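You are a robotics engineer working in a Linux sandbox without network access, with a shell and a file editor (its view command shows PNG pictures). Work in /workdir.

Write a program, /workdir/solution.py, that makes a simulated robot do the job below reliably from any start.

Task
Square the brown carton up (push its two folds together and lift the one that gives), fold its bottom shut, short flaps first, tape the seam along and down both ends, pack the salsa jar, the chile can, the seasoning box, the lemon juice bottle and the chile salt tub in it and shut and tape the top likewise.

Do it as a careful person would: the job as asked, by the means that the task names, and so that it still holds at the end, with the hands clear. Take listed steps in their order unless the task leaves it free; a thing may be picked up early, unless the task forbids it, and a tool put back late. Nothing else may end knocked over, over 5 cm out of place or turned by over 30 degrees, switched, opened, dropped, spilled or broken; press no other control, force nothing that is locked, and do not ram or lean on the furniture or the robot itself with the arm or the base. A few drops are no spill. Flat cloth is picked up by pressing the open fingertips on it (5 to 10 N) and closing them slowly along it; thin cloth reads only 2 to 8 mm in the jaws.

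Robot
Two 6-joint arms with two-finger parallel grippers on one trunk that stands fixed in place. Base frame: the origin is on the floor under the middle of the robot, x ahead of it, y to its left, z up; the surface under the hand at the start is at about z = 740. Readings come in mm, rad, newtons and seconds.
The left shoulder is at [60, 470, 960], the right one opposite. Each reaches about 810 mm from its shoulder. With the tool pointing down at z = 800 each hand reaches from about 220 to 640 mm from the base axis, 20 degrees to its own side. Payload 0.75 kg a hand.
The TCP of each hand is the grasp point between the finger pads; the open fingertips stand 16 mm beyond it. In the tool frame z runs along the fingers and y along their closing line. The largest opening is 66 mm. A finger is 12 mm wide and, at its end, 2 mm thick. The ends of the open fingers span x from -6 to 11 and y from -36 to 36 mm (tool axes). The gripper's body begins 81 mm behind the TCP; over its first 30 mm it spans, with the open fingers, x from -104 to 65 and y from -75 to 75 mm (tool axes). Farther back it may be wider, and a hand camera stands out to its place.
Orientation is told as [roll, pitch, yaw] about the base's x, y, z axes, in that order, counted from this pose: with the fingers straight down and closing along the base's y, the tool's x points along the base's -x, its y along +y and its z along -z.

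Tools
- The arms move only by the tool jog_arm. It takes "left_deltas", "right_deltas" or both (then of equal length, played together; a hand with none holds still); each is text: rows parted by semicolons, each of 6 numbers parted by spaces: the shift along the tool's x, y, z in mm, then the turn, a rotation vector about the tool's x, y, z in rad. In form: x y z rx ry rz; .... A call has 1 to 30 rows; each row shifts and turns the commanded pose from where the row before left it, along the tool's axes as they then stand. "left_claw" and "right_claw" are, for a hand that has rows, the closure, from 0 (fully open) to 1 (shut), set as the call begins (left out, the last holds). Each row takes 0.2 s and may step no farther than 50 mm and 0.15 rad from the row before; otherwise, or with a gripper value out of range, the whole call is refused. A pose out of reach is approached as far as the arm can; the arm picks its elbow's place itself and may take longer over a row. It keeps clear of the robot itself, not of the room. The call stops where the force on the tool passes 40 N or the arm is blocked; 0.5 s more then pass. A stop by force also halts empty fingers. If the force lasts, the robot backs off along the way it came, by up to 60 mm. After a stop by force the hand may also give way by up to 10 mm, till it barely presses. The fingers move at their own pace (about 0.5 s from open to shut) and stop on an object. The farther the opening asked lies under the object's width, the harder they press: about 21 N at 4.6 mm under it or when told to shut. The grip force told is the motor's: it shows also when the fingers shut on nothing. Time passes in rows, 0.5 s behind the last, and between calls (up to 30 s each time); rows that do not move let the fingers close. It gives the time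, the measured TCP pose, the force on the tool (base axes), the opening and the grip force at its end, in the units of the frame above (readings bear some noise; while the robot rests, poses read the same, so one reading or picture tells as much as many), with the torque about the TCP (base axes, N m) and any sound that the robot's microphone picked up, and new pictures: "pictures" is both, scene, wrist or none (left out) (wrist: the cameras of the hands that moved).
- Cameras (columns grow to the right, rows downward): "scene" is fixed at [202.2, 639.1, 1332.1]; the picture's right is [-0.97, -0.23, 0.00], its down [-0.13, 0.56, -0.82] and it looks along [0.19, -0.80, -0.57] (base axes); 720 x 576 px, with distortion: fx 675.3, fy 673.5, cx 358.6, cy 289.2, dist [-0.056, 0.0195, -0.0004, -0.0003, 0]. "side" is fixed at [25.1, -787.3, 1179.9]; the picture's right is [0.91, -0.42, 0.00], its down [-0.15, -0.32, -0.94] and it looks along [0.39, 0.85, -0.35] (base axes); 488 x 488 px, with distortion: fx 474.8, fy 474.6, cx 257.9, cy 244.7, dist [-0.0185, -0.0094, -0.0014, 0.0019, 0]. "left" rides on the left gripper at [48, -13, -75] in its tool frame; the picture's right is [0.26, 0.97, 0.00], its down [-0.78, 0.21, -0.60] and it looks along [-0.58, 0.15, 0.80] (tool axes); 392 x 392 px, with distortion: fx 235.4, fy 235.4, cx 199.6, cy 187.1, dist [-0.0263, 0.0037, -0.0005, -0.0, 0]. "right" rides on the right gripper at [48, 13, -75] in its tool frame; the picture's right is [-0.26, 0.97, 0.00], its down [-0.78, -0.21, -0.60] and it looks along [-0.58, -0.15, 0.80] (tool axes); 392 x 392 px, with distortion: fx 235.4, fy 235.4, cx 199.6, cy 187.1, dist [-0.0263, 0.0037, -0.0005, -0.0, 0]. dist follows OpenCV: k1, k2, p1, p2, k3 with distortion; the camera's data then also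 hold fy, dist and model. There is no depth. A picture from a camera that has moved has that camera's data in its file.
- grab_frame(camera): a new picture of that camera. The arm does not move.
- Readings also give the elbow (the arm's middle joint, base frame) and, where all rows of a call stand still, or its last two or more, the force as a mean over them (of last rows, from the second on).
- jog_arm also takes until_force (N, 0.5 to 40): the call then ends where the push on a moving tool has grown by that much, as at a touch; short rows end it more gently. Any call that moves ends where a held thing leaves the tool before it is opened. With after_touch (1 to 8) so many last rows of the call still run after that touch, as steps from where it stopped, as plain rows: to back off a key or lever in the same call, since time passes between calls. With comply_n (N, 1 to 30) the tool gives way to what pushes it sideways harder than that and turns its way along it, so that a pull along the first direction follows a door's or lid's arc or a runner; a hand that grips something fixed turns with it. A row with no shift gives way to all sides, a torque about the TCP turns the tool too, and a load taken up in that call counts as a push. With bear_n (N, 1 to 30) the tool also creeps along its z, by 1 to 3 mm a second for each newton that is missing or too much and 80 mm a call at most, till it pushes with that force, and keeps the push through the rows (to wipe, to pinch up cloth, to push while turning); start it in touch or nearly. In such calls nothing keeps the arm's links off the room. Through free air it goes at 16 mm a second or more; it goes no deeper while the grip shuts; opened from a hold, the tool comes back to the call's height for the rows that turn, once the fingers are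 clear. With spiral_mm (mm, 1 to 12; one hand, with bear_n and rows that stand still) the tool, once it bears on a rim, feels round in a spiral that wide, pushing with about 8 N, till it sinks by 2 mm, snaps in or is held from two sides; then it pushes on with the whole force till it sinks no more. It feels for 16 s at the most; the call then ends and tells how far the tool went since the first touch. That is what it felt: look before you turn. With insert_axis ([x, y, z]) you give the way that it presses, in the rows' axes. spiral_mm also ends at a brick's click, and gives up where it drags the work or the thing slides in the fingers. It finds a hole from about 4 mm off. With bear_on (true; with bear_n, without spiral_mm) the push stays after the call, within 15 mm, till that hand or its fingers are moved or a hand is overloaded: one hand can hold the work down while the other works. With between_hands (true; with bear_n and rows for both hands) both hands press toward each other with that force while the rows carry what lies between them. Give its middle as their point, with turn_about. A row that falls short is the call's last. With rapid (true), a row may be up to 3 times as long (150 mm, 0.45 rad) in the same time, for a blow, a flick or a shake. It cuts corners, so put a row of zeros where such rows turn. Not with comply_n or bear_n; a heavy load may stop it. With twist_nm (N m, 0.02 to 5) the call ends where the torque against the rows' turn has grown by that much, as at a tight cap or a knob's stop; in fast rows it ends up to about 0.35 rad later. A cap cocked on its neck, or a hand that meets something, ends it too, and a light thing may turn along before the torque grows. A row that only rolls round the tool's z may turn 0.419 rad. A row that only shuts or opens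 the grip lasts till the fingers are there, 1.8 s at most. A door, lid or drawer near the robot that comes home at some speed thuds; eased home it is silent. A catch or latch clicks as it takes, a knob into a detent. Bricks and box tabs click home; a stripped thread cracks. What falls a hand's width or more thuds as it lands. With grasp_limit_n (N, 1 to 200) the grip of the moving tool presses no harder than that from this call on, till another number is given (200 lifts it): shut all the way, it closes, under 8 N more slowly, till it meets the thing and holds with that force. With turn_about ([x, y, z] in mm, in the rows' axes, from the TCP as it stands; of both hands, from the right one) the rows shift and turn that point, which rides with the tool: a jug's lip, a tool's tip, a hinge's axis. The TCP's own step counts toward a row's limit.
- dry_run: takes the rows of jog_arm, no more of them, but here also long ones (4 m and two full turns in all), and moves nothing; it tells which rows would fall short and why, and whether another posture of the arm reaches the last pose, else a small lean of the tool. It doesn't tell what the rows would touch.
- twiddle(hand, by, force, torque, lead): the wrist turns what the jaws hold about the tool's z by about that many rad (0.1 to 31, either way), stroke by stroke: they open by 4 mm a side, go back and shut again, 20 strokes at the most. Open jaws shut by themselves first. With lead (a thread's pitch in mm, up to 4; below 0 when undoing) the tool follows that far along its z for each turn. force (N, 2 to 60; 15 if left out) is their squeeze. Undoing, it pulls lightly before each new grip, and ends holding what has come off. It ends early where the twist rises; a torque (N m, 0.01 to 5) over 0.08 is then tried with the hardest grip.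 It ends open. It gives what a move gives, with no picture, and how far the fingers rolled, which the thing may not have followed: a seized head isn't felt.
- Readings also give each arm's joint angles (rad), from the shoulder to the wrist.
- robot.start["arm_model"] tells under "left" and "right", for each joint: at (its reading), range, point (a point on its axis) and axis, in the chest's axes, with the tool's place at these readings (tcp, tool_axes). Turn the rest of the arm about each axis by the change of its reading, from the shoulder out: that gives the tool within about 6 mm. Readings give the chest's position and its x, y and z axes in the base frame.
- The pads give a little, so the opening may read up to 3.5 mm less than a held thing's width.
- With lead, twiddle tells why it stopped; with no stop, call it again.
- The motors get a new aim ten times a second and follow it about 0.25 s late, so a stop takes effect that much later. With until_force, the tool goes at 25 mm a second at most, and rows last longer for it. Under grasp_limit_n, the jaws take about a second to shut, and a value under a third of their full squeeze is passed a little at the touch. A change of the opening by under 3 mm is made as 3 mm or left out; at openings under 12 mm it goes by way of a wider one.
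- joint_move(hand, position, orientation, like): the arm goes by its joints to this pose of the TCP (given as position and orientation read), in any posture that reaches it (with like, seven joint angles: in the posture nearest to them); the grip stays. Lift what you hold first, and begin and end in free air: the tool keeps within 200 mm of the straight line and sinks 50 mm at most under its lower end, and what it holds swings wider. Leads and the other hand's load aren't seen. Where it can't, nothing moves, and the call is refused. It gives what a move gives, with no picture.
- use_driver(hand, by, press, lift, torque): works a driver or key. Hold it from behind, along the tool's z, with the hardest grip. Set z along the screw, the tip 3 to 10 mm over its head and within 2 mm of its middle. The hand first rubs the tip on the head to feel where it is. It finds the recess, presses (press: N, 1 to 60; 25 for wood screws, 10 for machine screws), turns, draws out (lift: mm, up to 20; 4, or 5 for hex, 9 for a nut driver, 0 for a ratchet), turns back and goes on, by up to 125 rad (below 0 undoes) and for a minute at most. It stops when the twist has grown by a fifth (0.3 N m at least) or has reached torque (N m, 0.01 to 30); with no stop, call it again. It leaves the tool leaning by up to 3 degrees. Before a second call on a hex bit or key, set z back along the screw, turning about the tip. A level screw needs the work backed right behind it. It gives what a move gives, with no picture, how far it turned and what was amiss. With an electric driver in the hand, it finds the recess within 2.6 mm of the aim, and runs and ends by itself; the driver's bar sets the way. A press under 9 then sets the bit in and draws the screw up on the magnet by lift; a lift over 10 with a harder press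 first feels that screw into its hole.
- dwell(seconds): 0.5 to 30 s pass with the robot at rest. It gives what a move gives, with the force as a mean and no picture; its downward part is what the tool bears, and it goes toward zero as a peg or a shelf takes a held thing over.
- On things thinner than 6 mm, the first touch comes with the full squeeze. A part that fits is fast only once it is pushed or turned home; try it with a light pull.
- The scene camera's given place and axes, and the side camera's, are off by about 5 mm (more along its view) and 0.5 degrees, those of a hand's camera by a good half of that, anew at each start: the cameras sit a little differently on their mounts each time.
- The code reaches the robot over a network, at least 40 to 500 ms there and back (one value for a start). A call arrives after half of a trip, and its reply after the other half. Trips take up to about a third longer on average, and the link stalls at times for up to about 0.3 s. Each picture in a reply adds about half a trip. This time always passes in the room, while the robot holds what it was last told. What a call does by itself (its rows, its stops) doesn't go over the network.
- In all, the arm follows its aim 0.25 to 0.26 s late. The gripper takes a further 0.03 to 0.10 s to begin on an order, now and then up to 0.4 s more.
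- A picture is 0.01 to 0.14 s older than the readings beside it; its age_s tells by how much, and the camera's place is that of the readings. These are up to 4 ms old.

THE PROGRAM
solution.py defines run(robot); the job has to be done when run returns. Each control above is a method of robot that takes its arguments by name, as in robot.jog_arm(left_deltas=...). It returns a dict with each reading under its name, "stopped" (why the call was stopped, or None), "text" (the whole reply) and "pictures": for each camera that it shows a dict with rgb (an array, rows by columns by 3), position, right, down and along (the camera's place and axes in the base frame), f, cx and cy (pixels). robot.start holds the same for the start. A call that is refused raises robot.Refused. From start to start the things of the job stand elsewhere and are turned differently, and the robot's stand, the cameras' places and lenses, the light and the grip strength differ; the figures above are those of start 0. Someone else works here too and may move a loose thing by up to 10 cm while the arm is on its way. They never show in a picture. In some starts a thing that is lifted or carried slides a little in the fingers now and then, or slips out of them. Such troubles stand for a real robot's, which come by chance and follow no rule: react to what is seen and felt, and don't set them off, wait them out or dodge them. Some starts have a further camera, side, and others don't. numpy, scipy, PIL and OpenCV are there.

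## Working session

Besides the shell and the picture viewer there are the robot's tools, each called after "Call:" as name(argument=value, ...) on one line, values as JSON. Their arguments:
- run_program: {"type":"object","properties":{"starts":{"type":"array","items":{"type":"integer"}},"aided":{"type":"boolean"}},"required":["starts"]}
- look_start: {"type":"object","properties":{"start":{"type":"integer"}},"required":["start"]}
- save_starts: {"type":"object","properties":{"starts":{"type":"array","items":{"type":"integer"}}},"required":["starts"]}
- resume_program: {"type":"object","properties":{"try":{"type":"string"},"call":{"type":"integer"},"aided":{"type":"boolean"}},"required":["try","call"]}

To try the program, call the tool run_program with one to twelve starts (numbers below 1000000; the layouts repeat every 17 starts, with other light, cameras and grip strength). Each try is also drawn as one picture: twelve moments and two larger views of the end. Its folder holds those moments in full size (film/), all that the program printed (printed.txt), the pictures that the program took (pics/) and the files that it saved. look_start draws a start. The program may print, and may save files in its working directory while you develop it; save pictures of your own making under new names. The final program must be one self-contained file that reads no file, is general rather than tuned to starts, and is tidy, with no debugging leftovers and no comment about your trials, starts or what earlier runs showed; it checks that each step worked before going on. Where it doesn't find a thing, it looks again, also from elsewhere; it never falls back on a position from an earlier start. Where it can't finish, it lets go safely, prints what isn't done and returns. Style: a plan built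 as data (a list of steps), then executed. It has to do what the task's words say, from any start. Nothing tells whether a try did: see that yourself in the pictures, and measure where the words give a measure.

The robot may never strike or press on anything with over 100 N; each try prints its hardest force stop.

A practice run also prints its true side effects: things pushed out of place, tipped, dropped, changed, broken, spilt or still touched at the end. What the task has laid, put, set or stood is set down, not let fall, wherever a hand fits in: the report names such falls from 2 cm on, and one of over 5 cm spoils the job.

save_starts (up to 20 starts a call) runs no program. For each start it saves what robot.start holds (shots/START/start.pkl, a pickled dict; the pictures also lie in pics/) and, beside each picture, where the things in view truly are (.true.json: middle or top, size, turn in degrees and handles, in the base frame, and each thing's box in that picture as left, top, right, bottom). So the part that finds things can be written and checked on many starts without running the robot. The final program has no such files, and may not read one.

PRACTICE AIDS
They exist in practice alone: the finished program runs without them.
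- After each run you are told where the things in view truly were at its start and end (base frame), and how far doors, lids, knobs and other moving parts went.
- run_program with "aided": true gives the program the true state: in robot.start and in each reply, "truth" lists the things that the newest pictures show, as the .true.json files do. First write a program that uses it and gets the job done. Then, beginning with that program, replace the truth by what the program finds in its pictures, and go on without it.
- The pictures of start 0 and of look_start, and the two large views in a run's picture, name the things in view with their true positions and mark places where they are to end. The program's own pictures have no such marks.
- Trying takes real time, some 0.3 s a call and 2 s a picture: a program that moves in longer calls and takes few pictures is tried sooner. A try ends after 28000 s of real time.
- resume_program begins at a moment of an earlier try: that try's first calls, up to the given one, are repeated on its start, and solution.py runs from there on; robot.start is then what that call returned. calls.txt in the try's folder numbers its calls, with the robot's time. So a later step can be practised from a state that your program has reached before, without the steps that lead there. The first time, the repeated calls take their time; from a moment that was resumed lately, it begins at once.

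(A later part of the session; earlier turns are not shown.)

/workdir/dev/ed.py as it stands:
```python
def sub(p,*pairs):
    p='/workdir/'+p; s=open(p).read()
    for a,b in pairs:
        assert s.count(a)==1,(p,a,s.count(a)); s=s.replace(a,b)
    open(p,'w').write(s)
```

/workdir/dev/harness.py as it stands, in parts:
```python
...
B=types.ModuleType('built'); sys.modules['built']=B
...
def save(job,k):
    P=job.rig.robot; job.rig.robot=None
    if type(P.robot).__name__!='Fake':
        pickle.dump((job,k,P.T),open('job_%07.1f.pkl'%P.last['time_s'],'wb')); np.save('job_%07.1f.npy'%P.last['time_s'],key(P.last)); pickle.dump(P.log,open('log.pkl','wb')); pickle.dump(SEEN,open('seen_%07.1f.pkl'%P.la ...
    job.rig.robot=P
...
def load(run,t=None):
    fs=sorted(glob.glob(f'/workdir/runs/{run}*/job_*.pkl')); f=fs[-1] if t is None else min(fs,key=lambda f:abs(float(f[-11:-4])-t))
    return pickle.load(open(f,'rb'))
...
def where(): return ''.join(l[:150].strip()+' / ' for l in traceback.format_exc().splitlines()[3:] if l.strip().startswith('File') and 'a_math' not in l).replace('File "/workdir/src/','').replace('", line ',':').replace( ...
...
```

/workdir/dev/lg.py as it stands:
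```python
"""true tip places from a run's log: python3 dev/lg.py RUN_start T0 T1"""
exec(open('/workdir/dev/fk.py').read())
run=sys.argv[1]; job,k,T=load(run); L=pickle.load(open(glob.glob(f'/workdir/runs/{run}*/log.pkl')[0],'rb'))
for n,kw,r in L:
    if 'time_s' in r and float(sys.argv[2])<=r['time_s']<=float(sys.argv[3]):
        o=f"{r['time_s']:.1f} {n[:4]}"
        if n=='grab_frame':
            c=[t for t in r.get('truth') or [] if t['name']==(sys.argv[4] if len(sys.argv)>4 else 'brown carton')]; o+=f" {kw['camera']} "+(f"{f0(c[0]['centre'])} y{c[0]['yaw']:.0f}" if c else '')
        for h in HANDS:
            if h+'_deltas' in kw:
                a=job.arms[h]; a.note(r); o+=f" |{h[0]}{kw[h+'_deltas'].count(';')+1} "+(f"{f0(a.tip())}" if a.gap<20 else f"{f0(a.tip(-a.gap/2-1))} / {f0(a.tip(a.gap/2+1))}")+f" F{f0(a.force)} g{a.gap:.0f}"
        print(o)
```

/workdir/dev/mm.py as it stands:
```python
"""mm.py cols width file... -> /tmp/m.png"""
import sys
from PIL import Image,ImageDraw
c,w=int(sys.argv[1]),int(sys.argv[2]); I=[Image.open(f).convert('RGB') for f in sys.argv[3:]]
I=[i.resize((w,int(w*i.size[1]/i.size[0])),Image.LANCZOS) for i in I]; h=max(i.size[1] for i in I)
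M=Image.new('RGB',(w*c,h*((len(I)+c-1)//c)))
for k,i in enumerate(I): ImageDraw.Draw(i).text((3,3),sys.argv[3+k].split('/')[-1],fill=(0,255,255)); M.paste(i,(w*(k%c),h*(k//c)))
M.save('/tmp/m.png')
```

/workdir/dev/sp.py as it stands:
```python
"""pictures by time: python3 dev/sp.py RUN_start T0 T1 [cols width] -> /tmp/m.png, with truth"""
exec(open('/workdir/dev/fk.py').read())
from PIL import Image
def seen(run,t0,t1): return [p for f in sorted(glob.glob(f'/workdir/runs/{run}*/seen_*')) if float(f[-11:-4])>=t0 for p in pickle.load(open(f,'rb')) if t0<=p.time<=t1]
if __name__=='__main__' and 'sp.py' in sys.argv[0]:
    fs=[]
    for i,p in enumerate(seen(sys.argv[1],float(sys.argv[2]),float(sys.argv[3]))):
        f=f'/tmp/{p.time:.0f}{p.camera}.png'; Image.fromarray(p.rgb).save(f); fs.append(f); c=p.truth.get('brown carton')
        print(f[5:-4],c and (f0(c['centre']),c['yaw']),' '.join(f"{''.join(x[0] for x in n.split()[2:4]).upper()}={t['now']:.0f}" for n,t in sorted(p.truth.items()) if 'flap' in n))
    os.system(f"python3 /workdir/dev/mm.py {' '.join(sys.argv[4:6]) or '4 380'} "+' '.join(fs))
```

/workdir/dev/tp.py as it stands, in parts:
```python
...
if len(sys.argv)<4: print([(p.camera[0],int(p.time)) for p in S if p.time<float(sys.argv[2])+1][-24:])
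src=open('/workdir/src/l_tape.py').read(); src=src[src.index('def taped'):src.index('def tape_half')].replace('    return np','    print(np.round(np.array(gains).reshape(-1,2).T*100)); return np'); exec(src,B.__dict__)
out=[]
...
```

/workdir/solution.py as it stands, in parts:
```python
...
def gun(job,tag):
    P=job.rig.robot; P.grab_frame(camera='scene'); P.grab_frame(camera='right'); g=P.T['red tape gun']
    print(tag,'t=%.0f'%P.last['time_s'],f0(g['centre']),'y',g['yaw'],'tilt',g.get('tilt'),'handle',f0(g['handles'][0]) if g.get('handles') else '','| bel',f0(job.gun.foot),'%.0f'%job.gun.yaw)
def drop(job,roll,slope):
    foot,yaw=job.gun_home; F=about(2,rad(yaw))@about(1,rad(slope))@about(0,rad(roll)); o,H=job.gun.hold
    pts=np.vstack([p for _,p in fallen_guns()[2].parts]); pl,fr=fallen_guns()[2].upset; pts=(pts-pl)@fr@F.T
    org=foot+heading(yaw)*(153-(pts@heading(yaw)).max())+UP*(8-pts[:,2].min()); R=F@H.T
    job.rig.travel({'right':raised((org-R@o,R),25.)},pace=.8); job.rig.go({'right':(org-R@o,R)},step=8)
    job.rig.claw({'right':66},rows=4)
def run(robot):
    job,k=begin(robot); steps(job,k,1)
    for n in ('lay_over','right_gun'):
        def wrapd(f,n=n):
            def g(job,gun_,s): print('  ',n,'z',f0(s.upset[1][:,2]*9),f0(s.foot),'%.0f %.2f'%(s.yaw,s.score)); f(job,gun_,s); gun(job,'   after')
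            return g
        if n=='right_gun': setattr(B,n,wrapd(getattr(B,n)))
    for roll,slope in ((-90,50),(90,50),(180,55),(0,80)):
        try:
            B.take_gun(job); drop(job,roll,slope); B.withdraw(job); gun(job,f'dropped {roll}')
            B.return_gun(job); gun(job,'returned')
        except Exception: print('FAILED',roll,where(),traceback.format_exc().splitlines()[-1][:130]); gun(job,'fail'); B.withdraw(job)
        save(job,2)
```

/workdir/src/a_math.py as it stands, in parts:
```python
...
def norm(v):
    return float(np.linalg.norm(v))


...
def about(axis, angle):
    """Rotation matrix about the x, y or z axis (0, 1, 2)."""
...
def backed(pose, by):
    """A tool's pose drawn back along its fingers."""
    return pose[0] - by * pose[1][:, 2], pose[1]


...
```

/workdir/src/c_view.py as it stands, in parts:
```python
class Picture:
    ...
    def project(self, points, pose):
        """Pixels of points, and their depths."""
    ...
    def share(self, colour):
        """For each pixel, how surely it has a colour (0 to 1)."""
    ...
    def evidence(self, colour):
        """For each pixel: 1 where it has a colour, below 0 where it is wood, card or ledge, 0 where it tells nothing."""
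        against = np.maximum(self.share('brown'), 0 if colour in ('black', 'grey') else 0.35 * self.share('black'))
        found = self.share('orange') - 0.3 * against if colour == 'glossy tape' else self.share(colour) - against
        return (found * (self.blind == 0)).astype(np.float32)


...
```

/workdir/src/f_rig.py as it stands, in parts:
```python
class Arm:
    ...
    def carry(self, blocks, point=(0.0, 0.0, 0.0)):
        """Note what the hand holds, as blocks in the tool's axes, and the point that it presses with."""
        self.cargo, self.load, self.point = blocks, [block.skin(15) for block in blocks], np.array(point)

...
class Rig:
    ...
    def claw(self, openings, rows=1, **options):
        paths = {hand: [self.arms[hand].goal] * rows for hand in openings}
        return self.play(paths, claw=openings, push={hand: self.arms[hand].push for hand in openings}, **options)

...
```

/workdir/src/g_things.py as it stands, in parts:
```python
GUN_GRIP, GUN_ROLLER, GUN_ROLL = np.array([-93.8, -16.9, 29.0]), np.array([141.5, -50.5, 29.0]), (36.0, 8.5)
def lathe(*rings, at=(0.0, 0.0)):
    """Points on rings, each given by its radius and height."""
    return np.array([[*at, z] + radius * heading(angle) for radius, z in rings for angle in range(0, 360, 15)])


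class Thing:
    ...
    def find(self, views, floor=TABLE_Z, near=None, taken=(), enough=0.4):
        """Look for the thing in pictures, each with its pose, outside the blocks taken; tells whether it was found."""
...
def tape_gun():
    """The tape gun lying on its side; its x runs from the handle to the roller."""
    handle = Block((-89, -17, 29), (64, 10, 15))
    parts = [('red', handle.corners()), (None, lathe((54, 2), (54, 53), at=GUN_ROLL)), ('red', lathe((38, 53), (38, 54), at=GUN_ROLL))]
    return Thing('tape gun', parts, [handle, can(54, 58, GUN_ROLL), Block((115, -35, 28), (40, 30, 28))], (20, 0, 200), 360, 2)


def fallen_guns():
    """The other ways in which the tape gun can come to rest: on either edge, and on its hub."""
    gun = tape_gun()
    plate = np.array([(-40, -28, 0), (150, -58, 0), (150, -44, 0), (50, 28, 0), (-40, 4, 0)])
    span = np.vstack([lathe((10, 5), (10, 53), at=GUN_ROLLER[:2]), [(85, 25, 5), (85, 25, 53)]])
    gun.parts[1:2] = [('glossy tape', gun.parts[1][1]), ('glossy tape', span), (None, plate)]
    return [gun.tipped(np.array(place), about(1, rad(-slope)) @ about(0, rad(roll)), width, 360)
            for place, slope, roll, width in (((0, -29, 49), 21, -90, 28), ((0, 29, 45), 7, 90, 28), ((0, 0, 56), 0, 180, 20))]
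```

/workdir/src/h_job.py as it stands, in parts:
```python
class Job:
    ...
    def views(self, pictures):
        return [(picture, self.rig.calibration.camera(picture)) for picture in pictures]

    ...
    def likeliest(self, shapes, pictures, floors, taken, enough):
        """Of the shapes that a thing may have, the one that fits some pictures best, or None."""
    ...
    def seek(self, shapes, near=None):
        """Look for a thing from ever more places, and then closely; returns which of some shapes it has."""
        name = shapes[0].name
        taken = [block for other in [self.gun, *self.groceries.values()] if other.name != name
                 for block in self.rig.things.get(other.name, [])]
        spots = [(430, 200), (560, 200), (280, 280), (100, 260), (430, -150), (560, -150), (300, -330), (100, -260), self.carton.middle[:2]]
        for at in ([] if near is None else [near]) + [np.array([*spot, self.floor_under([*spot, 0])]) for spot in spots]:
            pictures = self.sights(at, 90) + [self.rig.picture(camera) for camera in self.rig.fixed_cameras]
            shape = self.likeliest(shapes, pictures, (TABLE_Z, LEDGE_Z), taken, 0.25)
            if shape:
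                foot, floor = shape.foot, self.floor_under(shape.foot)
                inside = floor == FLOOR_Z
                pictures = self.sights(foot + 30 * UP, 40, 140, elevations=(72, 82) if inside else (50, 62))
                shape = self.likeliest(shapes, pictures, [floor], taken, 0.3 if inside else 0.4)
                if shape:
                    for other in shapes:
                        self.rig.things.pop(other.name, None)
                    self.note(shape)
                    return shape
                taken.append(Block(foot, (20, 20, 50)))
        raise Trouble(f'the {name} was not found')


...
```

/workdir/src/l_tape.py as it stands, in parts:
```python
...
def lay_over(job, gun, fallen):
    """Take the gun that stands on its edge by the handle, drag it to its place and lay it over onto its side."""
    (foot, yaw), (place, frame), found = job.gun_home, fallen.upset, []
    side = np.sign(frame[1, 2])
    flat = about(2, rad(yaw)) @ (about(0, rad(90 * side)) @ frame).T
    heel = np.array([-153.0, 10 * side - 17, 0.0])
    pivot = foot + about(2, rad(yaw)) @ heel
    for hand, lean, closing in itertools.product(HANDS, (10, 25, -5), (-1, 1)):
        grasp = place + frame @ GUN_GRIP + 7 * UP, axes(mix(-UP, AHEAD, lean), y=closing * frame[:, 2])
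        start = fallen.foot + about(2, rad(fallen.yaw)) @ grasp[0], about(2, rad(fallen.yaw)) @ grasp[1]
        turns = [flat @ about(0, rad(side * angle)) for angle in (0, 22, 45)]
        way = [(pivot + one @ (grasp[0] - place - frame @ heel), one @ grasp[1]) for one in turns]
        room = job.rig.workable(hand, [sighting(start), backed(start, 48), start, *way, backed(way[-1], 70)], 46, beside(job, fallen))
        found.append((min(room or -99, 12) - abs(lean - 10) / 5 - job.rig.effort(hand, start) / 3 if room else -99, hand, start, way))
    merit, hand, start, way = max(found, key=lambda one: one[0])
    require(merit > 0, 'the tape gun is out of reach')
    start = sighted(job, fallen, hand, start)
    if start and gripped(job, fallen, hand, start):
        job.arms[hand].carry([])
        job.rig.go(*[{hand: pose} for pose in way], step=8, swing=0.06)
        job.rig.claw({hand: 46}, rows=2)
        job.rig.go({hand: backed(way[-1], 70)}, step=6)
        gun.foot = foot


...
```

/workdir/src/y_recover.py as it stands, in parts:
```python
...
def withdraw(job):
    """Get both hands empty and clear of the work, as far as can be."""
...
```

Call:
run_program(starts=[1], aided=true)

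```text
start 1: the program ran to its end; ended at 888 s after 431 calls; force stops 0; side effects: none; picture: runs/122_start1/film.png
truly, at the start (base frame, mm): brown carton middle [409.0, -49.0, 742.0], turned -110.0 degrees; salsa jar middle [309.0, 146.0, 778.0], turned -176.0 degrees; brown carton inside top [365.0, -33.0, 813.0], turned -110.0 degrees; chile can middle [450.0, 123.0, 770.0], turned -90.0 degrees; seasoning box middle [581.0, -74.0, 779.0], turned 74.0 degrees; lemon juice bottle middle [585.0, 187.0, 782.0], turned 59.0 degrees; chile salt tub middle [597.0, -172.0, 781.0], turned 27.0 degrees; brown carton left bottom flap middle [341.0, 13.0, 748.0], turned to 0.0 degrees (shut 90.0, open 0.0); brown carton front bottom flap middle [325.0, -19.0, 742.0], turned to 0.0 degrees (shut 90.0, open 0.0); brown carton left wall middle [421.0, -16.0, 748.0], turned to 2.0 degrees (shut 90.0, open 0.0); brown carton back wall middle [361.0, -181.0, 751.0], turned to 178.0 degrees (shut 90.0, open 0.0); brown carton right wall middle [349.0, -214.0, 744.0], turned to 2.0 degrees (shut 90.0, open 0.0); brown carton back top flap middle [445.0, -211.0, 751.0], turned to 0.0 degrees (shut 90.0, open 0.0); brown carton right top flap middle [429.0, -243.0, 744.0], turned to -0.0 degrees (shut 90.0, open 0.0); brown carton back bottom flap middle [278.0, -151.0, 751.0], turned to 0.0 degrees (shut 90.0, open 0.0); brown carton right bottom flap middle [269.0, -185.0, 744.0], turned to -0.0 degrees (shut 90.0, open 0.0)
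truly, at the end (base frame, mm): brown carton middle [408.0, -26.0, 742.0], turned -110.0 degrees; salsa jar middle [309.0, 146.0, 778.0], turned -176.0 degrees; brown carton inside top [364.0, -10.0, 813.0], turned -110.0 degrees; chile can middle [450.0, 123.0, 770.0], turned -90.0 degrees; seasoning box middle [581.0, -74.0, 779.0], turned 74.0 degrees; lemon juice bottle middle [585.0, 187.0, 782.0], turned 59.0 degrees; chile salt tub middle [597.0, -172.0, 781.0], turned 27.0 degrees; red tape gun middle [390.0, -314.0, 789.0], turned -9.0 degrees; brown carton right wall middle [349.0, -191.0, 744.0], turned to 2.0 degrees (shut 90.0, open 0.0); brown carton right bottom flap middle [269.0, -162.0, 744.0], turned to 0.0 degrees (shut 90.0, open 0.0); brown carton back wall middle [361.0, -158.0, 751.0], turned to 178.0 degrees (shut 90.0, open 0.0); brown carton back bottom flap middle [277.0, -128.0, 751.0], turned to 0.0 degrees (shut 90.0, open 0.0); brown carton back top flap middle [444.0, -188.0, 750.0], turned to 0.5 degrees (shut 90.0, open 0.0); white pit collar middle [541.0, 430.0, 749.0], turned -90.0 degrees; yellow pit collar middle [491.0, 515.0, 749.0], turned -90.0 degrees; brown carton left bottom flap middle [340.0, 36.0, 748.0], turned to 0.0 degrees (shut 90.0, open 0.0)
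truly, parts that move: brown carton left bottom flap turns from 90 (shut) to 0 (open) degrees: 0 at the start, 0 to 0 on the way, 0 at the end; brown carton front bottom flap turns from 90 (shut) to 0 (open) degrees: 0 at the start, 0 to 0 on the way, 0 at the end; brown carton left wall turns from 90 (shut) to 0 (open) degrees: 2 at the start, 2 to 2 on the way, 2 at the end; brown carton back wall turns from 90 (shut) to 0 (open) degrees: 178 at the start, 178 to 178 on the way, 178 at the end; brown carton right wall turns from 90 (shut) to 0 (open) degrees: 2 at the start, 2 to 2 on the way, 2 at the end; brown carton back top flap turns from 90 (shut) to 0 (open) degrees: 0 at the start, 0 to 0.6 on the way, 0.5 at the end; brown carton right top flap turns from 90 (shut) to 0 (open) degrees: -0 at the start, -0.1 to -0 on the way, -0.1 at the end; brown carton back bottom flap turns from 90 (shut) to 0 (open) degrees: 0 at the start, 0 to 0 on the way, 0 at the end
handle 296,-296,772 | bel 379,-313,740 90
   right_gun z -0,9,0 379,-313,740 -10 0.44
   after t=287 388,-313,789 y -10.0 tilt 90 handle 296,-297,772 | bel 379,-313,740 90
   right_gun z -0,9,0 379,-313,740 -10 0.44
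   after t=326 388,-313,789 y -10.0 tilt 90 handle 296,-297,772 | bel 379,-313,740 90
dropped -90 t=333 388,-313,789 y -10.0 tilt 90 handle 296,-297,772 | bel 379,-313,740 90
   right_gun z -0,9,0 379,-313,740 -10 0.43
   after t=370 388,-313,789 y -10.0 tilt 90 handle 296,-296,772 | bel 379,-313,740 90
   right_gun z -0,9,0 379,-313,740 -10 0.43
   after t=408 389,-313,789 y -10.0 tilt 90 handle 297,-297,772 | bel 379,-313,740 90
   right_gun z -0,9,0 381,-313,740 -10 0.43
   after t=445 390,-313,789 y -9.0 tilt 90 handle 297,-298,772 | bel 381,-313,740 90
   right_gun z -0,9,0 381,-314,740 -10 0.44
   after t=484 390,-313,789 y -10.0 tilt 90 handle 298,-298,772 | bel 381,-314,740 90
   right_gun z -0,9,0 381,-314,740 -10 0.43
   after t=523 390,-314,789 y -9.0 tilt 90 handle 298,-299,772 | bel 381,-314,740 90
   right_gun z -0,9,0 381,-315,740 -9 0.44
   after t=563 390,-314,789 y -9.0 tilt 90 handle 298,-298,772 | bel 381,-315,740 90
FAILED -90 l_tape:146, in return_gun / i_fallen:68, in find_again /  built.Trouble: the tape gun could not be righted
fail t=563 390,-314,789 y -9.0 tilt 90 handle 298,-298,772 | bel 381,-315,740 90
   right_gun z 0,-0,-9 377,-404,740 -41 0.78
   after t=712 390,-314,789 y -9.0 tilt 90 handle 298,-298,772 | bel 377,-404,740 -100
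   right_gun z -0,-9,0 388,-378,740 -28 0.65
   after t=846 390,-314,789 y -9.0 tilt 90 handle 298,-298,772 | bel 388,-378,740 -99
   right_gun z -0,-9,0 280,277,740 98 0.48
FAILED 90 l_tape:68, in take_gun / i_carry:76, in pick / i_fallen:67, in find_again / File "solution:16, in g / l_tape:135, in right_gun / l_tape:122, in lay_over /  built.Trouble: the tape gun is out of reach
fail t=870 390,-314,789 y -9.0 tilt 90 handle 298,-298,772 | bel 280,277,740 -100
FAILED 180 l_tape:68, in take_gun / i_carry:72, in pick / i_carry:40, in sighted / h_job:16, in look / f_rig:277, in travel / f_rig:249, in route /  built.Trouble: a pose is out of reach
fail t=879 390,-314,789 y -9.0 tilt 90 handle 298,-298,772 | bel 280,277,740 -100
FAILED 0 l_tape:68, in take_gun / i_carry:72, in pick / i_carry:40, in sighted / h_job:16, in look / f_rig:277, in travel / f_rig:249, in route /  built.Trouble: a pose is out of reach
fail t=884 390,-314,789 y -9.0 tilt 90 handle 298,-298,772 | bel 280,277,740 -100
```

```bash
cd /workdir && head -30 runs/122_start1/printed.txt | cut -c1-200; timeout 100 python3 dev/lg.py 122_start1 60 135 "red tape gun" | cut -c1-130; timeout 100 python3 dev/sp.py 122_start1 70 135 6 300 >/dev/null
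```

```text
== 0 (38s) 37.5 t=38 C 409,-49,742 y-110 t0 a=2
   b 400,-51,742 y-110 a=2 
== 1 (0s) 37.5 t=38 C 409,-49,742 y-110 t0 a=2
   right_gun z -0,9,0 378,-314,740 -9 0.44
   after t=129 387,-314,789 y -9.0 tilt 90 handle 295,-299,772 | bel 378,-314,740 90
   right_gun z -0,9,0 378,-314,740 -9 0.43
   after t=170 387,-313,789 y -10.0 tilt 90 handle 295,-297,772 | bel 378,-314,740 90
   right_gun z -0,9,0 378,-313,740 -10 0.44
   after t=208 388,-313,789 y -10.0 tilt 90 handle 296,-297,772 | bel 378,-313,740 90
   right_gun z -0,9,0 379,-313,740 -10 0.44
   after t=248 388,-313,789 y -10.0 tilt 90 handle 296,-296,772 | bel 379,-313,740 90
   right_gun z -0,9,0 379,-313,740 -10 0.44
   after t=287 388,-313,789 y -10.0 tilt 90 handle 296,-297,772 | bel 379,-313,740 90
   right_gun z -0,9,0 379,-313,740 -10 0.44
   after t=326 388,-313,789 y -10.0 tilt 90 handle 296,-297,772 | bel 379,-313,740 90
dropped -90 t=333 388,-313,789 y -10.0 tilt 90 handle 296,-297,772 | bel 379,-313,740 90
   right_gun z -0,9,0 379,-313,740 -10 0.43
   after t=370 388,-313,789 y -10.0 tilt 90 handle 296,-296,772 | bel 379,-313,740 90
   right_gun z -0,9,0 379,-313,740 -10 0.43
   after t=408 389,-313,789 y -10.0 tilt 90 handle 297,-297,772 | bel 379,-313,740 90
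   right_gun z -0,9,0 381,-313,740 -10 0.43
   after t=445 390,-313,789 y -9.0 tilt 90 handle 297,-298,772 | bel 381,-313,740 90
   right_gun z -0,9,0 381,-314,740 -10 0.44
   after t=484 390,-313,789 y -10.0 tilt 90 handle 298,-298,772 | bel 381,-314,740 90
   right_gun z -0,9,0 381,-314,740 -10 0.43
   after t=523 390,-314,789 y -9.0 tilt 90 handle 298,-299,772 | bel 381,-314,740 90
   right_gun z -0,9,0 381,-315,740 -9 0.44
   after t=563 390,-314,789 y -9.0 tilt 90 handle 298,-298,772 | bel 381,-315,740 90
FAILED -90 l_tape:146, in return_gun / i_fallen:68, in find_again /  built.Trouble: the tape gun could not be righted
fail t=563 390,-314,789 y -9.0 tilt 90 handle 298,-298,772 | bel 381,-315,740 90
60.6 jog_ |r19 452,-413,970 / 450,-389,970 F-11,-1,-7 g22
62.4 jog_ |r6 445,-413,1049 / 443,-389,1048 F3,1,-10 g22
64.2 jog_ |r6 445,-413,1050 / 443,-389,1050 F2,0,-10 g22
65.3 jog_ |r3 445,-413,1051 / 443,-389,1051 F3,1,-9 g22
69.9 jog_ |r20 419,-356,939 / 400,-358,925 F13,4,-6 g22
71.3 jog_ |r4 421,-353,927 / 402,-355,912 F0,1,3 g22
73.1 jog_ |r4 439,-351,941 / 386,-355,899 F2,1,2 g66
75.7 jog_ |l10 299,153,1083 / 237,155,1054 F0,-3,-6 g66
80.3 jog_ |r20 531,-424,1019 / 525,-357,1020 F-10,-2,-4 g66
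83.5 jog_ |r13 475,-431,951 / 469,-363,951 F12,2,1 g66
87.0 jog_ |r15 358,-406,793 F2,0,5 g0
88.4 jog_ |r4 354,-406,763 F2,-1,5 g0
89.6 jog_ |r1 356,-440,762 / 350,-373,762 F3,0,4 g66
90.8 jog_ |r3 354,-439,841 / 348,-372,841 F0,-0,-8 g66
93.7 jog_ |l10 266,293,1046 / 267,361,1044 F-6,3,-6 g66
95.1 jog_ |r4 403,-502,983 / 386,-441,1005 F0,-0,-5 g66
114.9 jog_ |l2 270,295,1045 / 270,363,1045 F-5,3,-4 g66
116.5 jog_ |r5 407,-458,1001 / 436,-403,1028 F-13,2,-3 g66
118.4 jog_ |r6 346,-459,997 / 319,-404,1024 F10,-1,2 g66
123.3 jog_ |r8 244,-326,853 / 255,-259,854 F2,1,5 g66
124.7 jog_ |r3 274,-334,810 / 285,-267,810 F1,1,5 g66
126.1 jog_ |r4 282,-335,761 / 292,-268,761 F-2,-2,5 g66
127.5 jog_ |r3 285,-319,761 / 290,-284,761 F-1,-0,4 g34
129.2 jog_ |r5 268,-333,849 / 279,-266,849 F0,-1,-7 g66
130.4 jog_ |l2 271,295,1046 / 271,363,1046 F-3,1,-2 g66
132.4 jog_ |r7 331,-435,981 / 315,-373,1003 F-0,2,-6 g66
```

View /tmp/m.png

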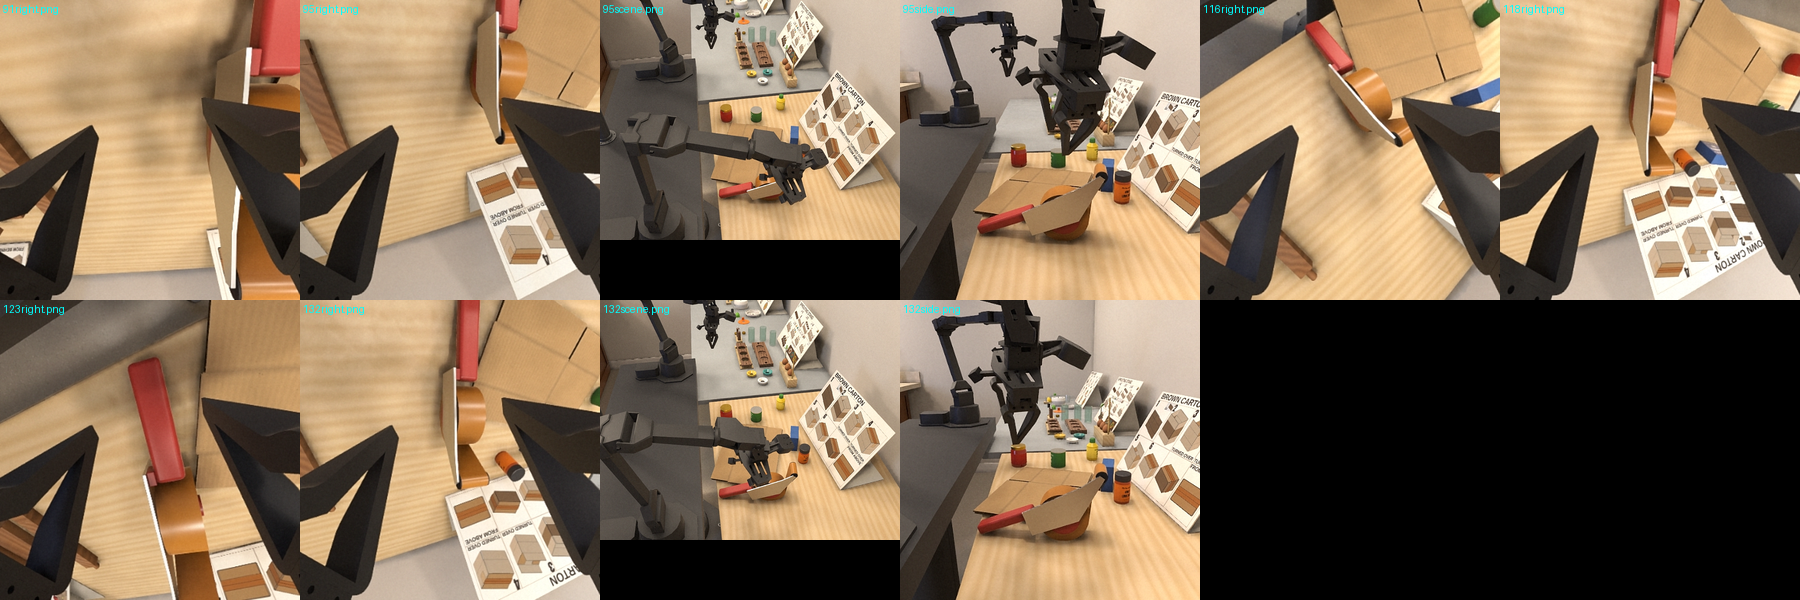

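```bash
cd /workdir && timeout 100 python3 dev/lg.py 122_start1 563 715 "red tape gun" | cut -c1-90 | head -50; timeout 100 python3 dev/sp.py 122_start1 563 715 8 230 >/dev/null
```

```text
565.6 jog_ |r9 266,-332,956 / 276,-265,956 F1,1,-6 g66
566.8 jog_ |r3 268,-364,1045 / 268,-296,1044 F1,2,-6 g66
567.6 join
568.5 jog_ |l2 270,296,1045 / 270,364,1044 F1,-0,-0 g66
569.3 join
571.7 jog_ |r9 432,-440,853 / 364,-440,853 F0,1,5 g66
573.2 jog_ |l2 269,296,1044 / 269,364,1044 F-3,3,-3 g66
574.6 jog_ |r4 414,-420,991 / 346,-421,996 F1,1,-6 g66
595.2 jog_ |l2 269,296,1044 / 269,364,1044 F-3,2,-3 g66
596.5 jog_ |r3 460,-423,1009 / 397,-447,1013 F-11,1,-5 g66
598.1 jog_ |r5 369,-445,1008 / 306,-423,1012 F9,-0,3 g66
603.0 jog_ |r9 270,-364,1044 / 270,-296,1044 F2,1,-7 g66
604.4 jog_ |l4 367,257,1004 / 384,319,981 F-6,2,-1 g66
619.8 jog_ |r2 270,-363,1047 / 270,-296,1047 F0,1,-2 g66
621.0 jog_ |l3 310,288,1031 / 329,343,996 F-8,1,-2 g66
622.5 jog_ |l4 216,289,1025 / 242,346,997 F7,-2,4 g66
625.5 jog_ |r2 270,-363,1047 / 270,-295,1048 F0,2,3 g66
627.9 jog_ |l9 512,326,981 / 453,338,948 F-9,-0,-1 g66
642.8 jog_ |r2 270,-363,1046 / 271,-296,1046 F-2,-1,1 g66
644.2 jog_ |l4 349,382,1014 / 284,402,1011 F10,2,-0 g66
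646.1 jog_ |l6 234,366,1031 / 214,420,995 F6,1,4 g66
648.3 jog_ |r2 269,-364,1044 / 269,-296,1044 F2,2,5 g66
649.5 jog_ |l3 242,340,1010 / 210,392,981 F6,1,4 g66
663.1 jog_ |r2 269,-365,1043 / 269,-297,1043 F-2,-1,0 g66
664.5 jog_ |l4 95,331,1104 / 94,392,1074 F0,-2,-6 g66
678.4 jog_ |l5 272,294,1039 / 272,362,1040 F-7,4,-4 g66
679.9 jog_ |r5 360,-265,981 / 392,-213,1009 F-8,-4,-2 g66
701.1 jog_ |r5 270,-363,1044 / 270,-296,1044 F7,5,1 g66
703.5 jog_ |l9 380,178,1017 / 315,198,1014 F-9,4,-1 g66
705.4 jog_ |l6 265,159,1028 / 243,214,993 F9,-6,1 g66
711.6 jog_ |r13 361,-323,853 / 317,-374,854 F1,-0,5 g66
714.1 jog_ |l5 271,297,1045 / 270,365,1045 F1,-1,-6 g66
```

View /tmp/m.png

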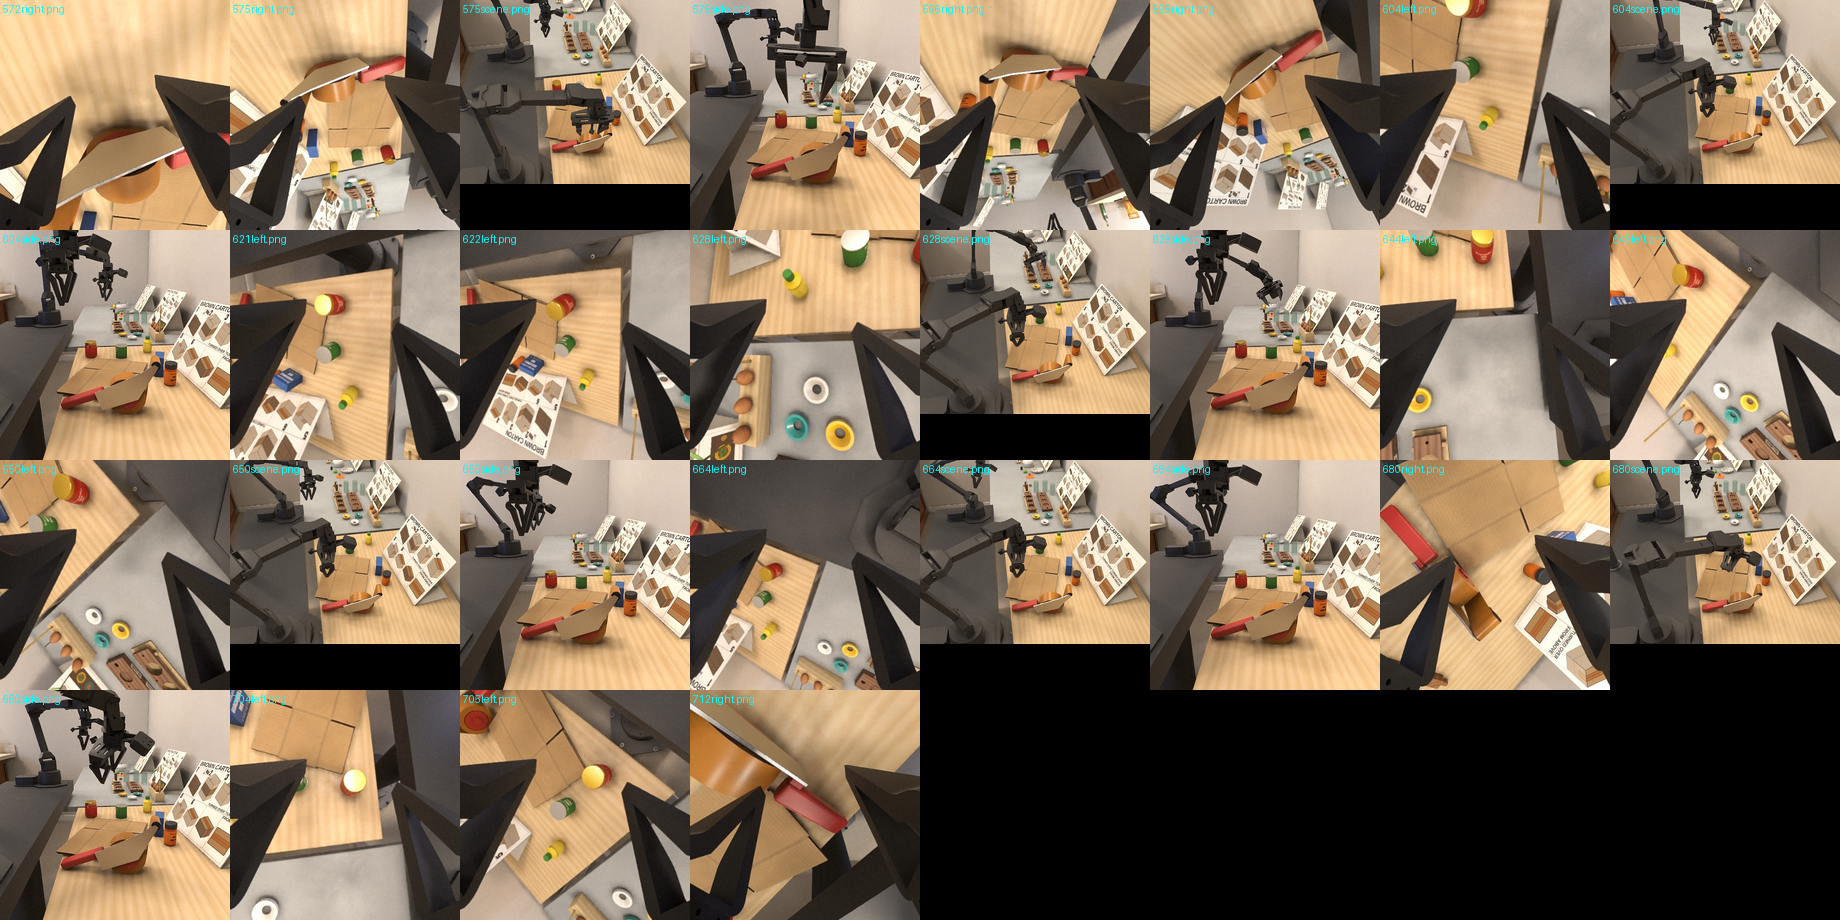

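```bash
cd /workdir && cat > /tmp/e.py <<'E'
exec(open('/workdir/dev/ed.py').read())
sub('src/g_things.py',
("('glossy tape', span), (None, plate)]","('glossy tape', span), (None, plate), (None, lathe((54, 1), at=GUN_ROLL))]"),
("((0, -29, 49), 21, -90, 28), ((0, 29, 45), 7, 90, 28)","((0, -29, 49), 21, -90, 35), ((0, 29, 45), 7, 90, 35)"))
sub('src/h_job.py',
('''                shape = self.likeliest(shapes, pictures, [floor], taken, 0.3 if inside else 0.4)
                if shape:
''','''                shape = self.likeliest(shapes, pictures, [floor], taken, 0.3 if inside else 0.4)
                if shape and norm(shape.foot - foot) < 200:
'''))
sub('src/l_tape.py',("backed(way[-1], 70)], 46,","backed(way[-1], 70)], 52,"),("{hand: 46}, rows=2","{hand: 52}, rows=2"))
E
python3 /tmp/e.py; cat > /tmp/t2.py <<'E'
exec(open('/workdir/dev/sp.py').read().split("if __name__")[0])
ps=seen('122_start1',90,715)
job,k,T=load('122_start1')
def test(pics,tag):
    o=tag
    for s in [tape_gun(),*fallen_guns()]:
        ok=s.find(job.views(pics),TABLE_Z,enough=0.1); o+=f" | {s.score:.2f} {s.score*s.shown**.7:.0f} "+(f"{f0(s.foot[:2])} y{s.yaw:.0f}" if ok else '')
    print(o)
for a,b in ((94,96),(116,119),(123,124),(574,576),(596,599),(679,681),(703,706)): test([p for p in ps if a<=p.time<=b],f'{a}')
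s=fallen_guns()[0]; foot=np.array([380,-314,740.]); R=about(2,rad(-10))
out=[]
for t,c in ((116,'right'),(118,'right'),(596,'right'),(598,'right'),(575,'side'),(575,'scene')):
    p=[p for p in ps if abs(p.time-t)<1.2 and p.camera==c][0]; pose=job.views([p])[0][1]
    px=p.project(foot+np.vstack([q for _,q in s.parts])@R.T,pose)[0]; mid=(px.min(0)+px.max(0))/2; h=max(px.max(0)-px.min(0))*.6
    M=np.float32([[150/h,0,150-mid[0]*150/h],[0,150/h,150-mid[1]*150/h]])
    e=np.dstack([p.evidence('red'),p.evidence('glossy tape'),p.evidence('orange')*0-1]); e=np.uint8(np.clip(e*127+127,0,255))
    col=[]
    for im in (p.rgb,e):
        im=cv2.warpAffine(im,M,(300,300))
        for _,q in s.parts:
            u=p.project(foot+q@R.T,pose)[0]; u=u@M[:,:2].T+M[:,2]; cv2.polylines(im,[cv2.convexHull(np.int32(u))],True,(0,0,255),1)
        col.append(im)
    out.append(np.vstack(col))
Image.fromarray(np.hstack(out)).save('/tmp/m.png')
E
timeout 300 python3 /tmp/t2.py
```

```text
94 | 0.40 89 300,65 y-101 | 0.47 360 380,-311 y-9 | 0.19 148 203,-303 y-169 | 0.28 252 385,-294 y10
116 | 0.24 136 280,-299 y-26 | 0.50 451 378,-314 y-9 | 0.68 309 207,-301 y-174 | 0.59 374 388,-309 y3
123 | 0.13 69 288,-303 y150 | 0.80 656 379,-315 y-9 | 0.76 570 397,-321 y-9 | 0.64 333 391,-338 y-9
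574 | 0.24 60 299,107 y-91 | 0.41 353 383,-312 y-9 | 0.18 169 203,-302 y-170 | 0.28 277 389,-294 y10
596 | 0.25 36 304,111 y-85 | 0.39 307 381,-315 y-10 | 0.31 188 211,-303 y-171 | 0.39 259 392,-299 y8
679 | 0.44 65 302,69 y-100 | 0.58 619 382,-315 y-10 | 0.18 138 186,-305 y-170 | 0.29 277 382,-298 y8
703 | 0.75 177 391,-323 y12 | 0.78 361 393,-329 y-11 | 0.69 184 501,-413 y-45 | 0.78 232 377,-404 y-41
```

View /tmp/m.png

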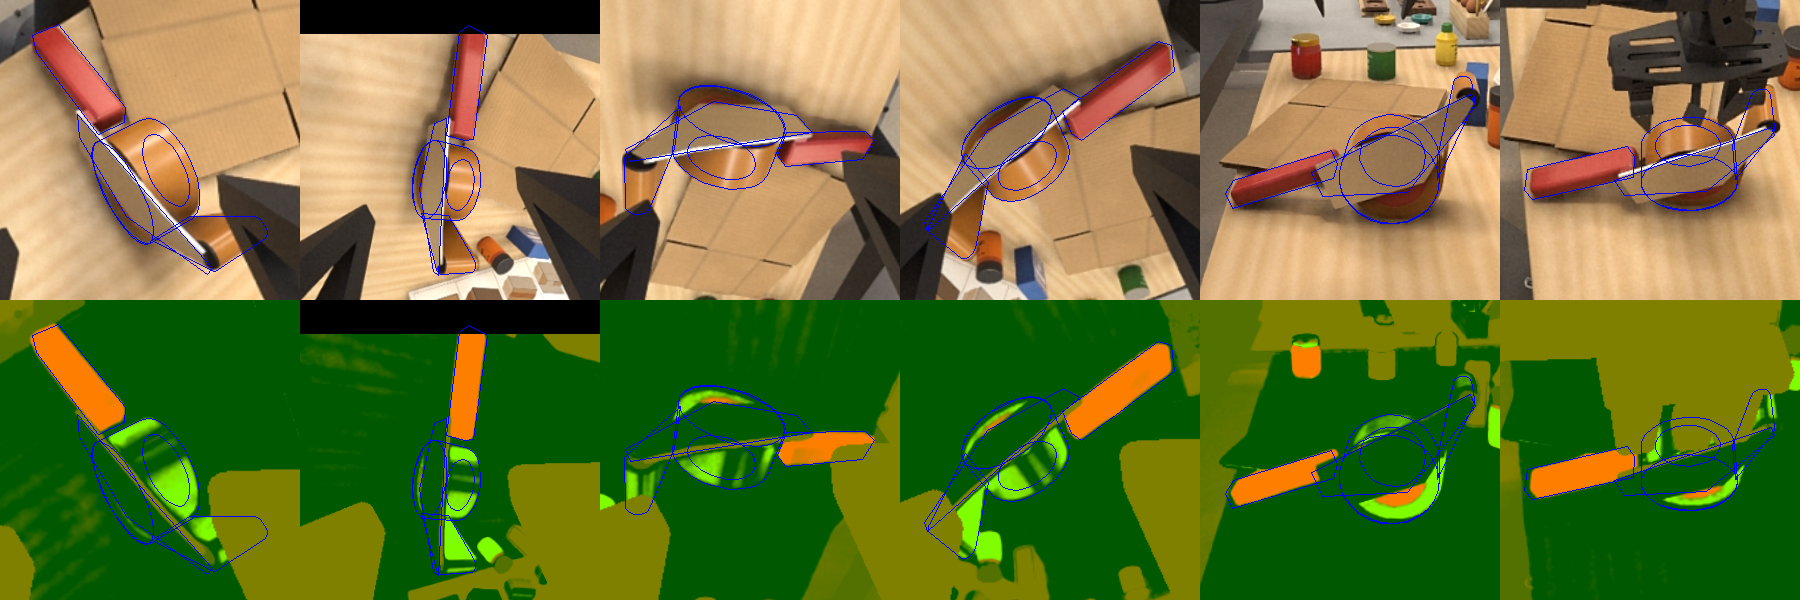

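```bash
cd /workdir && cat > /tmp/e.py <<'E'
exec(open('/workdir/dev/ed.py').read())
sub('src/c_view.py',("self.share('orange') - 0.3 * against if","1.3 * self.share('orange') - 0.2 * against if"))
sub('solution.py',("job.rig.claw({'right':66},rows=4)","job.rig.claw({'right':66},rows=4); job.arms['right'].carry([]); job.gun.foot=foot"),
("        except Exception: print('FAILED',roll,where(),traceback.format_exc().splitlines()[-1][:130]); gun(job,'fail'); B.withdraw(job)\n        save(job,2)","        except Exception: print('FAILED',roll,where(),traceback.format_exc().splitlines()[-1][:130]); gun(job,'fail'); save(job,2); return\n        save(job,2)"),
("def g(job,gun_,s): print(","def g(job,gun_,s): job.n=getattr(job,'n',0)+1; assert job.n<7; print("))
E
python3 /tmp/e.py; timeout 300 python3 /tmp/t2.py
```

```text
94 | 0.40 89 300,65 y-101 | 0.53 412 379,-313 y-10 | 0.21 160 204,-305 y-168 | 0.34 309 383,-294 y10
116 | 0.24 136 280,-299 y-26 | 0.60 541 378,-314 y-9 | 0.68 310 207,-301 y-174 | 0.63 395 388,-309 y3
123 | 0.13 69 288,-303 y150 | 0.94 765 379,-316 y-9 | 0.88 664 398,-320 y-10 | 0.68 350 400,-340 y-9
574 | 0.24 60 299,107 y-91 | 0.47 413 383,-312 y-9 | 0.20 184 203,-304 y-169 | 0.34 338 389,-294 y10
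596 | 0.25 36 304,111 y-85 | 0.49 384 381,-314 y-9 | 0.33 197 211,-303 y-171 | 0.44 292 392,-299 y8
679 | 0.44 65 302,69 y-100 | 0.68 723 382,-314 y-10 | 0.14 191 384,-318 y-15 | 0.35 335 382,-298 y8
703 | 0.75 177 391,-323 y12 | 0.90 417 393,-329 y-11 | 0.73 196 497,-410 y-46 | 0.93 278 377,-404 y-41
```

Call:
run_program(starts=[1], aided=true)

```text
start 1: the program ran to its end; ended at 289 s after 139 calls; force stops 0; side effects: none; picture: runs/123_start1/film.png
truly, at the start (base frame, mm): brown carton middle [409.0, -49.0, 742.0], turned -110.0 degrees; salsa jar middle [309.0, 146.0, 778.0], turned -176.0 degrees; brown carton inside top [365.0, -33.0, 813.0], turned -110.0 degrees; chile can middle [450.0, 123.0, 770.0], turned -90.0 degrees; seasoning box middle [581.0, -74.0, 779.0], turned 74.0 degrees; lemon juice bottle middle [585.0, 187.0, 782.0], turned 59.0 degrees; chile salt tub middle [597.0, -172.0, 781.0], turned 27.0 degrees; brown carton left bottom flap middle [341.0, 13.0, 748.0], turned to 0.0 degrees (shut 90.0, open 0.0); brown carton front bottom flap middle [325.0, -19.0, 742.0], turned to 0.0 degrees (shut 90.0, open 0.0); brown carton left wall middle [421.0, -16.0, 748.0], turned to 2.0 degrees (shut 90.0, open 0.0); brown carton back wall middle [361.0, -181.0, 751.0], turned to 178.0 degrees (shut 90.0, open 0.0); brown carton right wall middle [349.0, -214.0, 744.0], turned to 2.0 degrees (shut 90.0, open 0.0); brown carton back top flap middle [445.0, -211.0, 751.0], turned to 0.0 degrees (shut 90.0, open 0.0); brown carton right top flap middle [429.0, -243.0, 744.0], turned to -0.0 degrees (shut 90.0, open 0.0); brown carton back bottom flap middle [278.0, -151.0, 751.0], turned to 0.0 degrees (shut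 90.0, open 0.0); brown carton right bottom flap middle [269.0, -185.0, 744.0], turned to -0.0 degrees (shut 90.0, open 0.0)
truly, at the end (base frame, mm): brown carton middle [409.0, -49.0, 742.0], turned -110.0 degrees; salsa jar middle [309.0, 146.0, 778.0], turned -176.0 degrees; brown carton inside top [365.0, -33.0, 813.0], turned -110.0 degrees; chile can middle [450.0, 123.0, 770.0], turned -90.0 degrees; seasoning box middle [581.0, -74.0, 779.0], turned 74.0 degrees; lemon juice bottle middle [585.0, 187.0, 782.0], turned 59.0 degrees; chile salt tub middle [597.0, -172.0, 781.0], turned 27.0 degrees; tall press post middle [330.0, -681.0, 790.0], turned -90.0 degrees; short press post middle [330.0, -729.0, 778.0], turned -90.0 degrees; tall press post middle [330.0, -777.0, 790.0], turned -90.0 degrees; post holder middle [330.0, -753.0, 750.0], turned -90.0 degrees; press lever middle [499.0, -613.0, 751.0], turned -90.0 degrees; short press post middle [330.0, -825.0, 778.0], turned -90.0 degrees; pressing plate middle [496.0, -757.0, 762.0], turned -90.0 degrees; red tape gun middle [472.0, -342.0, 827.0], turned 9.0 degrees; white pit collar middle [541.0, 430.0, 749.0], turned -90.0 degrees
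truly, parts that move: brown carton left bottom flap turns from 90 (shut) to 0 (open) degrees: 0 at the start, 0 to 0 on the way, 0 at the end; brown carton front bottom flap turns from 90 (shut) to 0 (open) degrees: 0 at the start, 0 to 0 on the way, 0 at the end; brown carton left wall turns from 90 (shut) to 0 (open) degrees: 2 at the start, 2 to 2 on the way, 2 at the end; brown carton back wall turns from 90 (shut) to 0 (open) degrees: 178 at the start, 178 to 178 on the way, 178 at the end; brown carton right wall turns from 90 (shut) to 0 (open) degrees: 2 at the start, 2 to 2 on the way, 2 at the end; brown carton back top flap turns from 90 (shut) to 0 (open) degrees: 0 at the start, 0 to 0 on the way, 0 at the end; brown carton right top flap turns from 90 (shut) to 0 (open) degrees: -0 at the start, -0 to -0 on the way, -0 at the end; brown carton back bottom flap turns from 90 (shut) to 0 (open) degrees: 0 at the start, 0 to 0 on the way, 0 at the end
== 0 (36s) 36.5 t=36 C 409,-49,742 y-110 t0 a=2
   b 400,-51,742 y-110 a=2 
== 1 (0s) 36.5 t=36 C 409,-49,742 y-110 t0 a=2
dropped -90 t=82 472,-342,827 y 9.0 tilt 90 handle 423,-349,908 | bel 450,-381,740 5
FAILED -90 l_tape:146, in return_gun / i_fallen:63, in find_again / h_job:126, in seek /  built.Trouble: the tape gun was not found
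fail t=287 472,-342,827 y 9.0 tilt 90 handle 423,-349,908 | bel 306,-39,833 86
```

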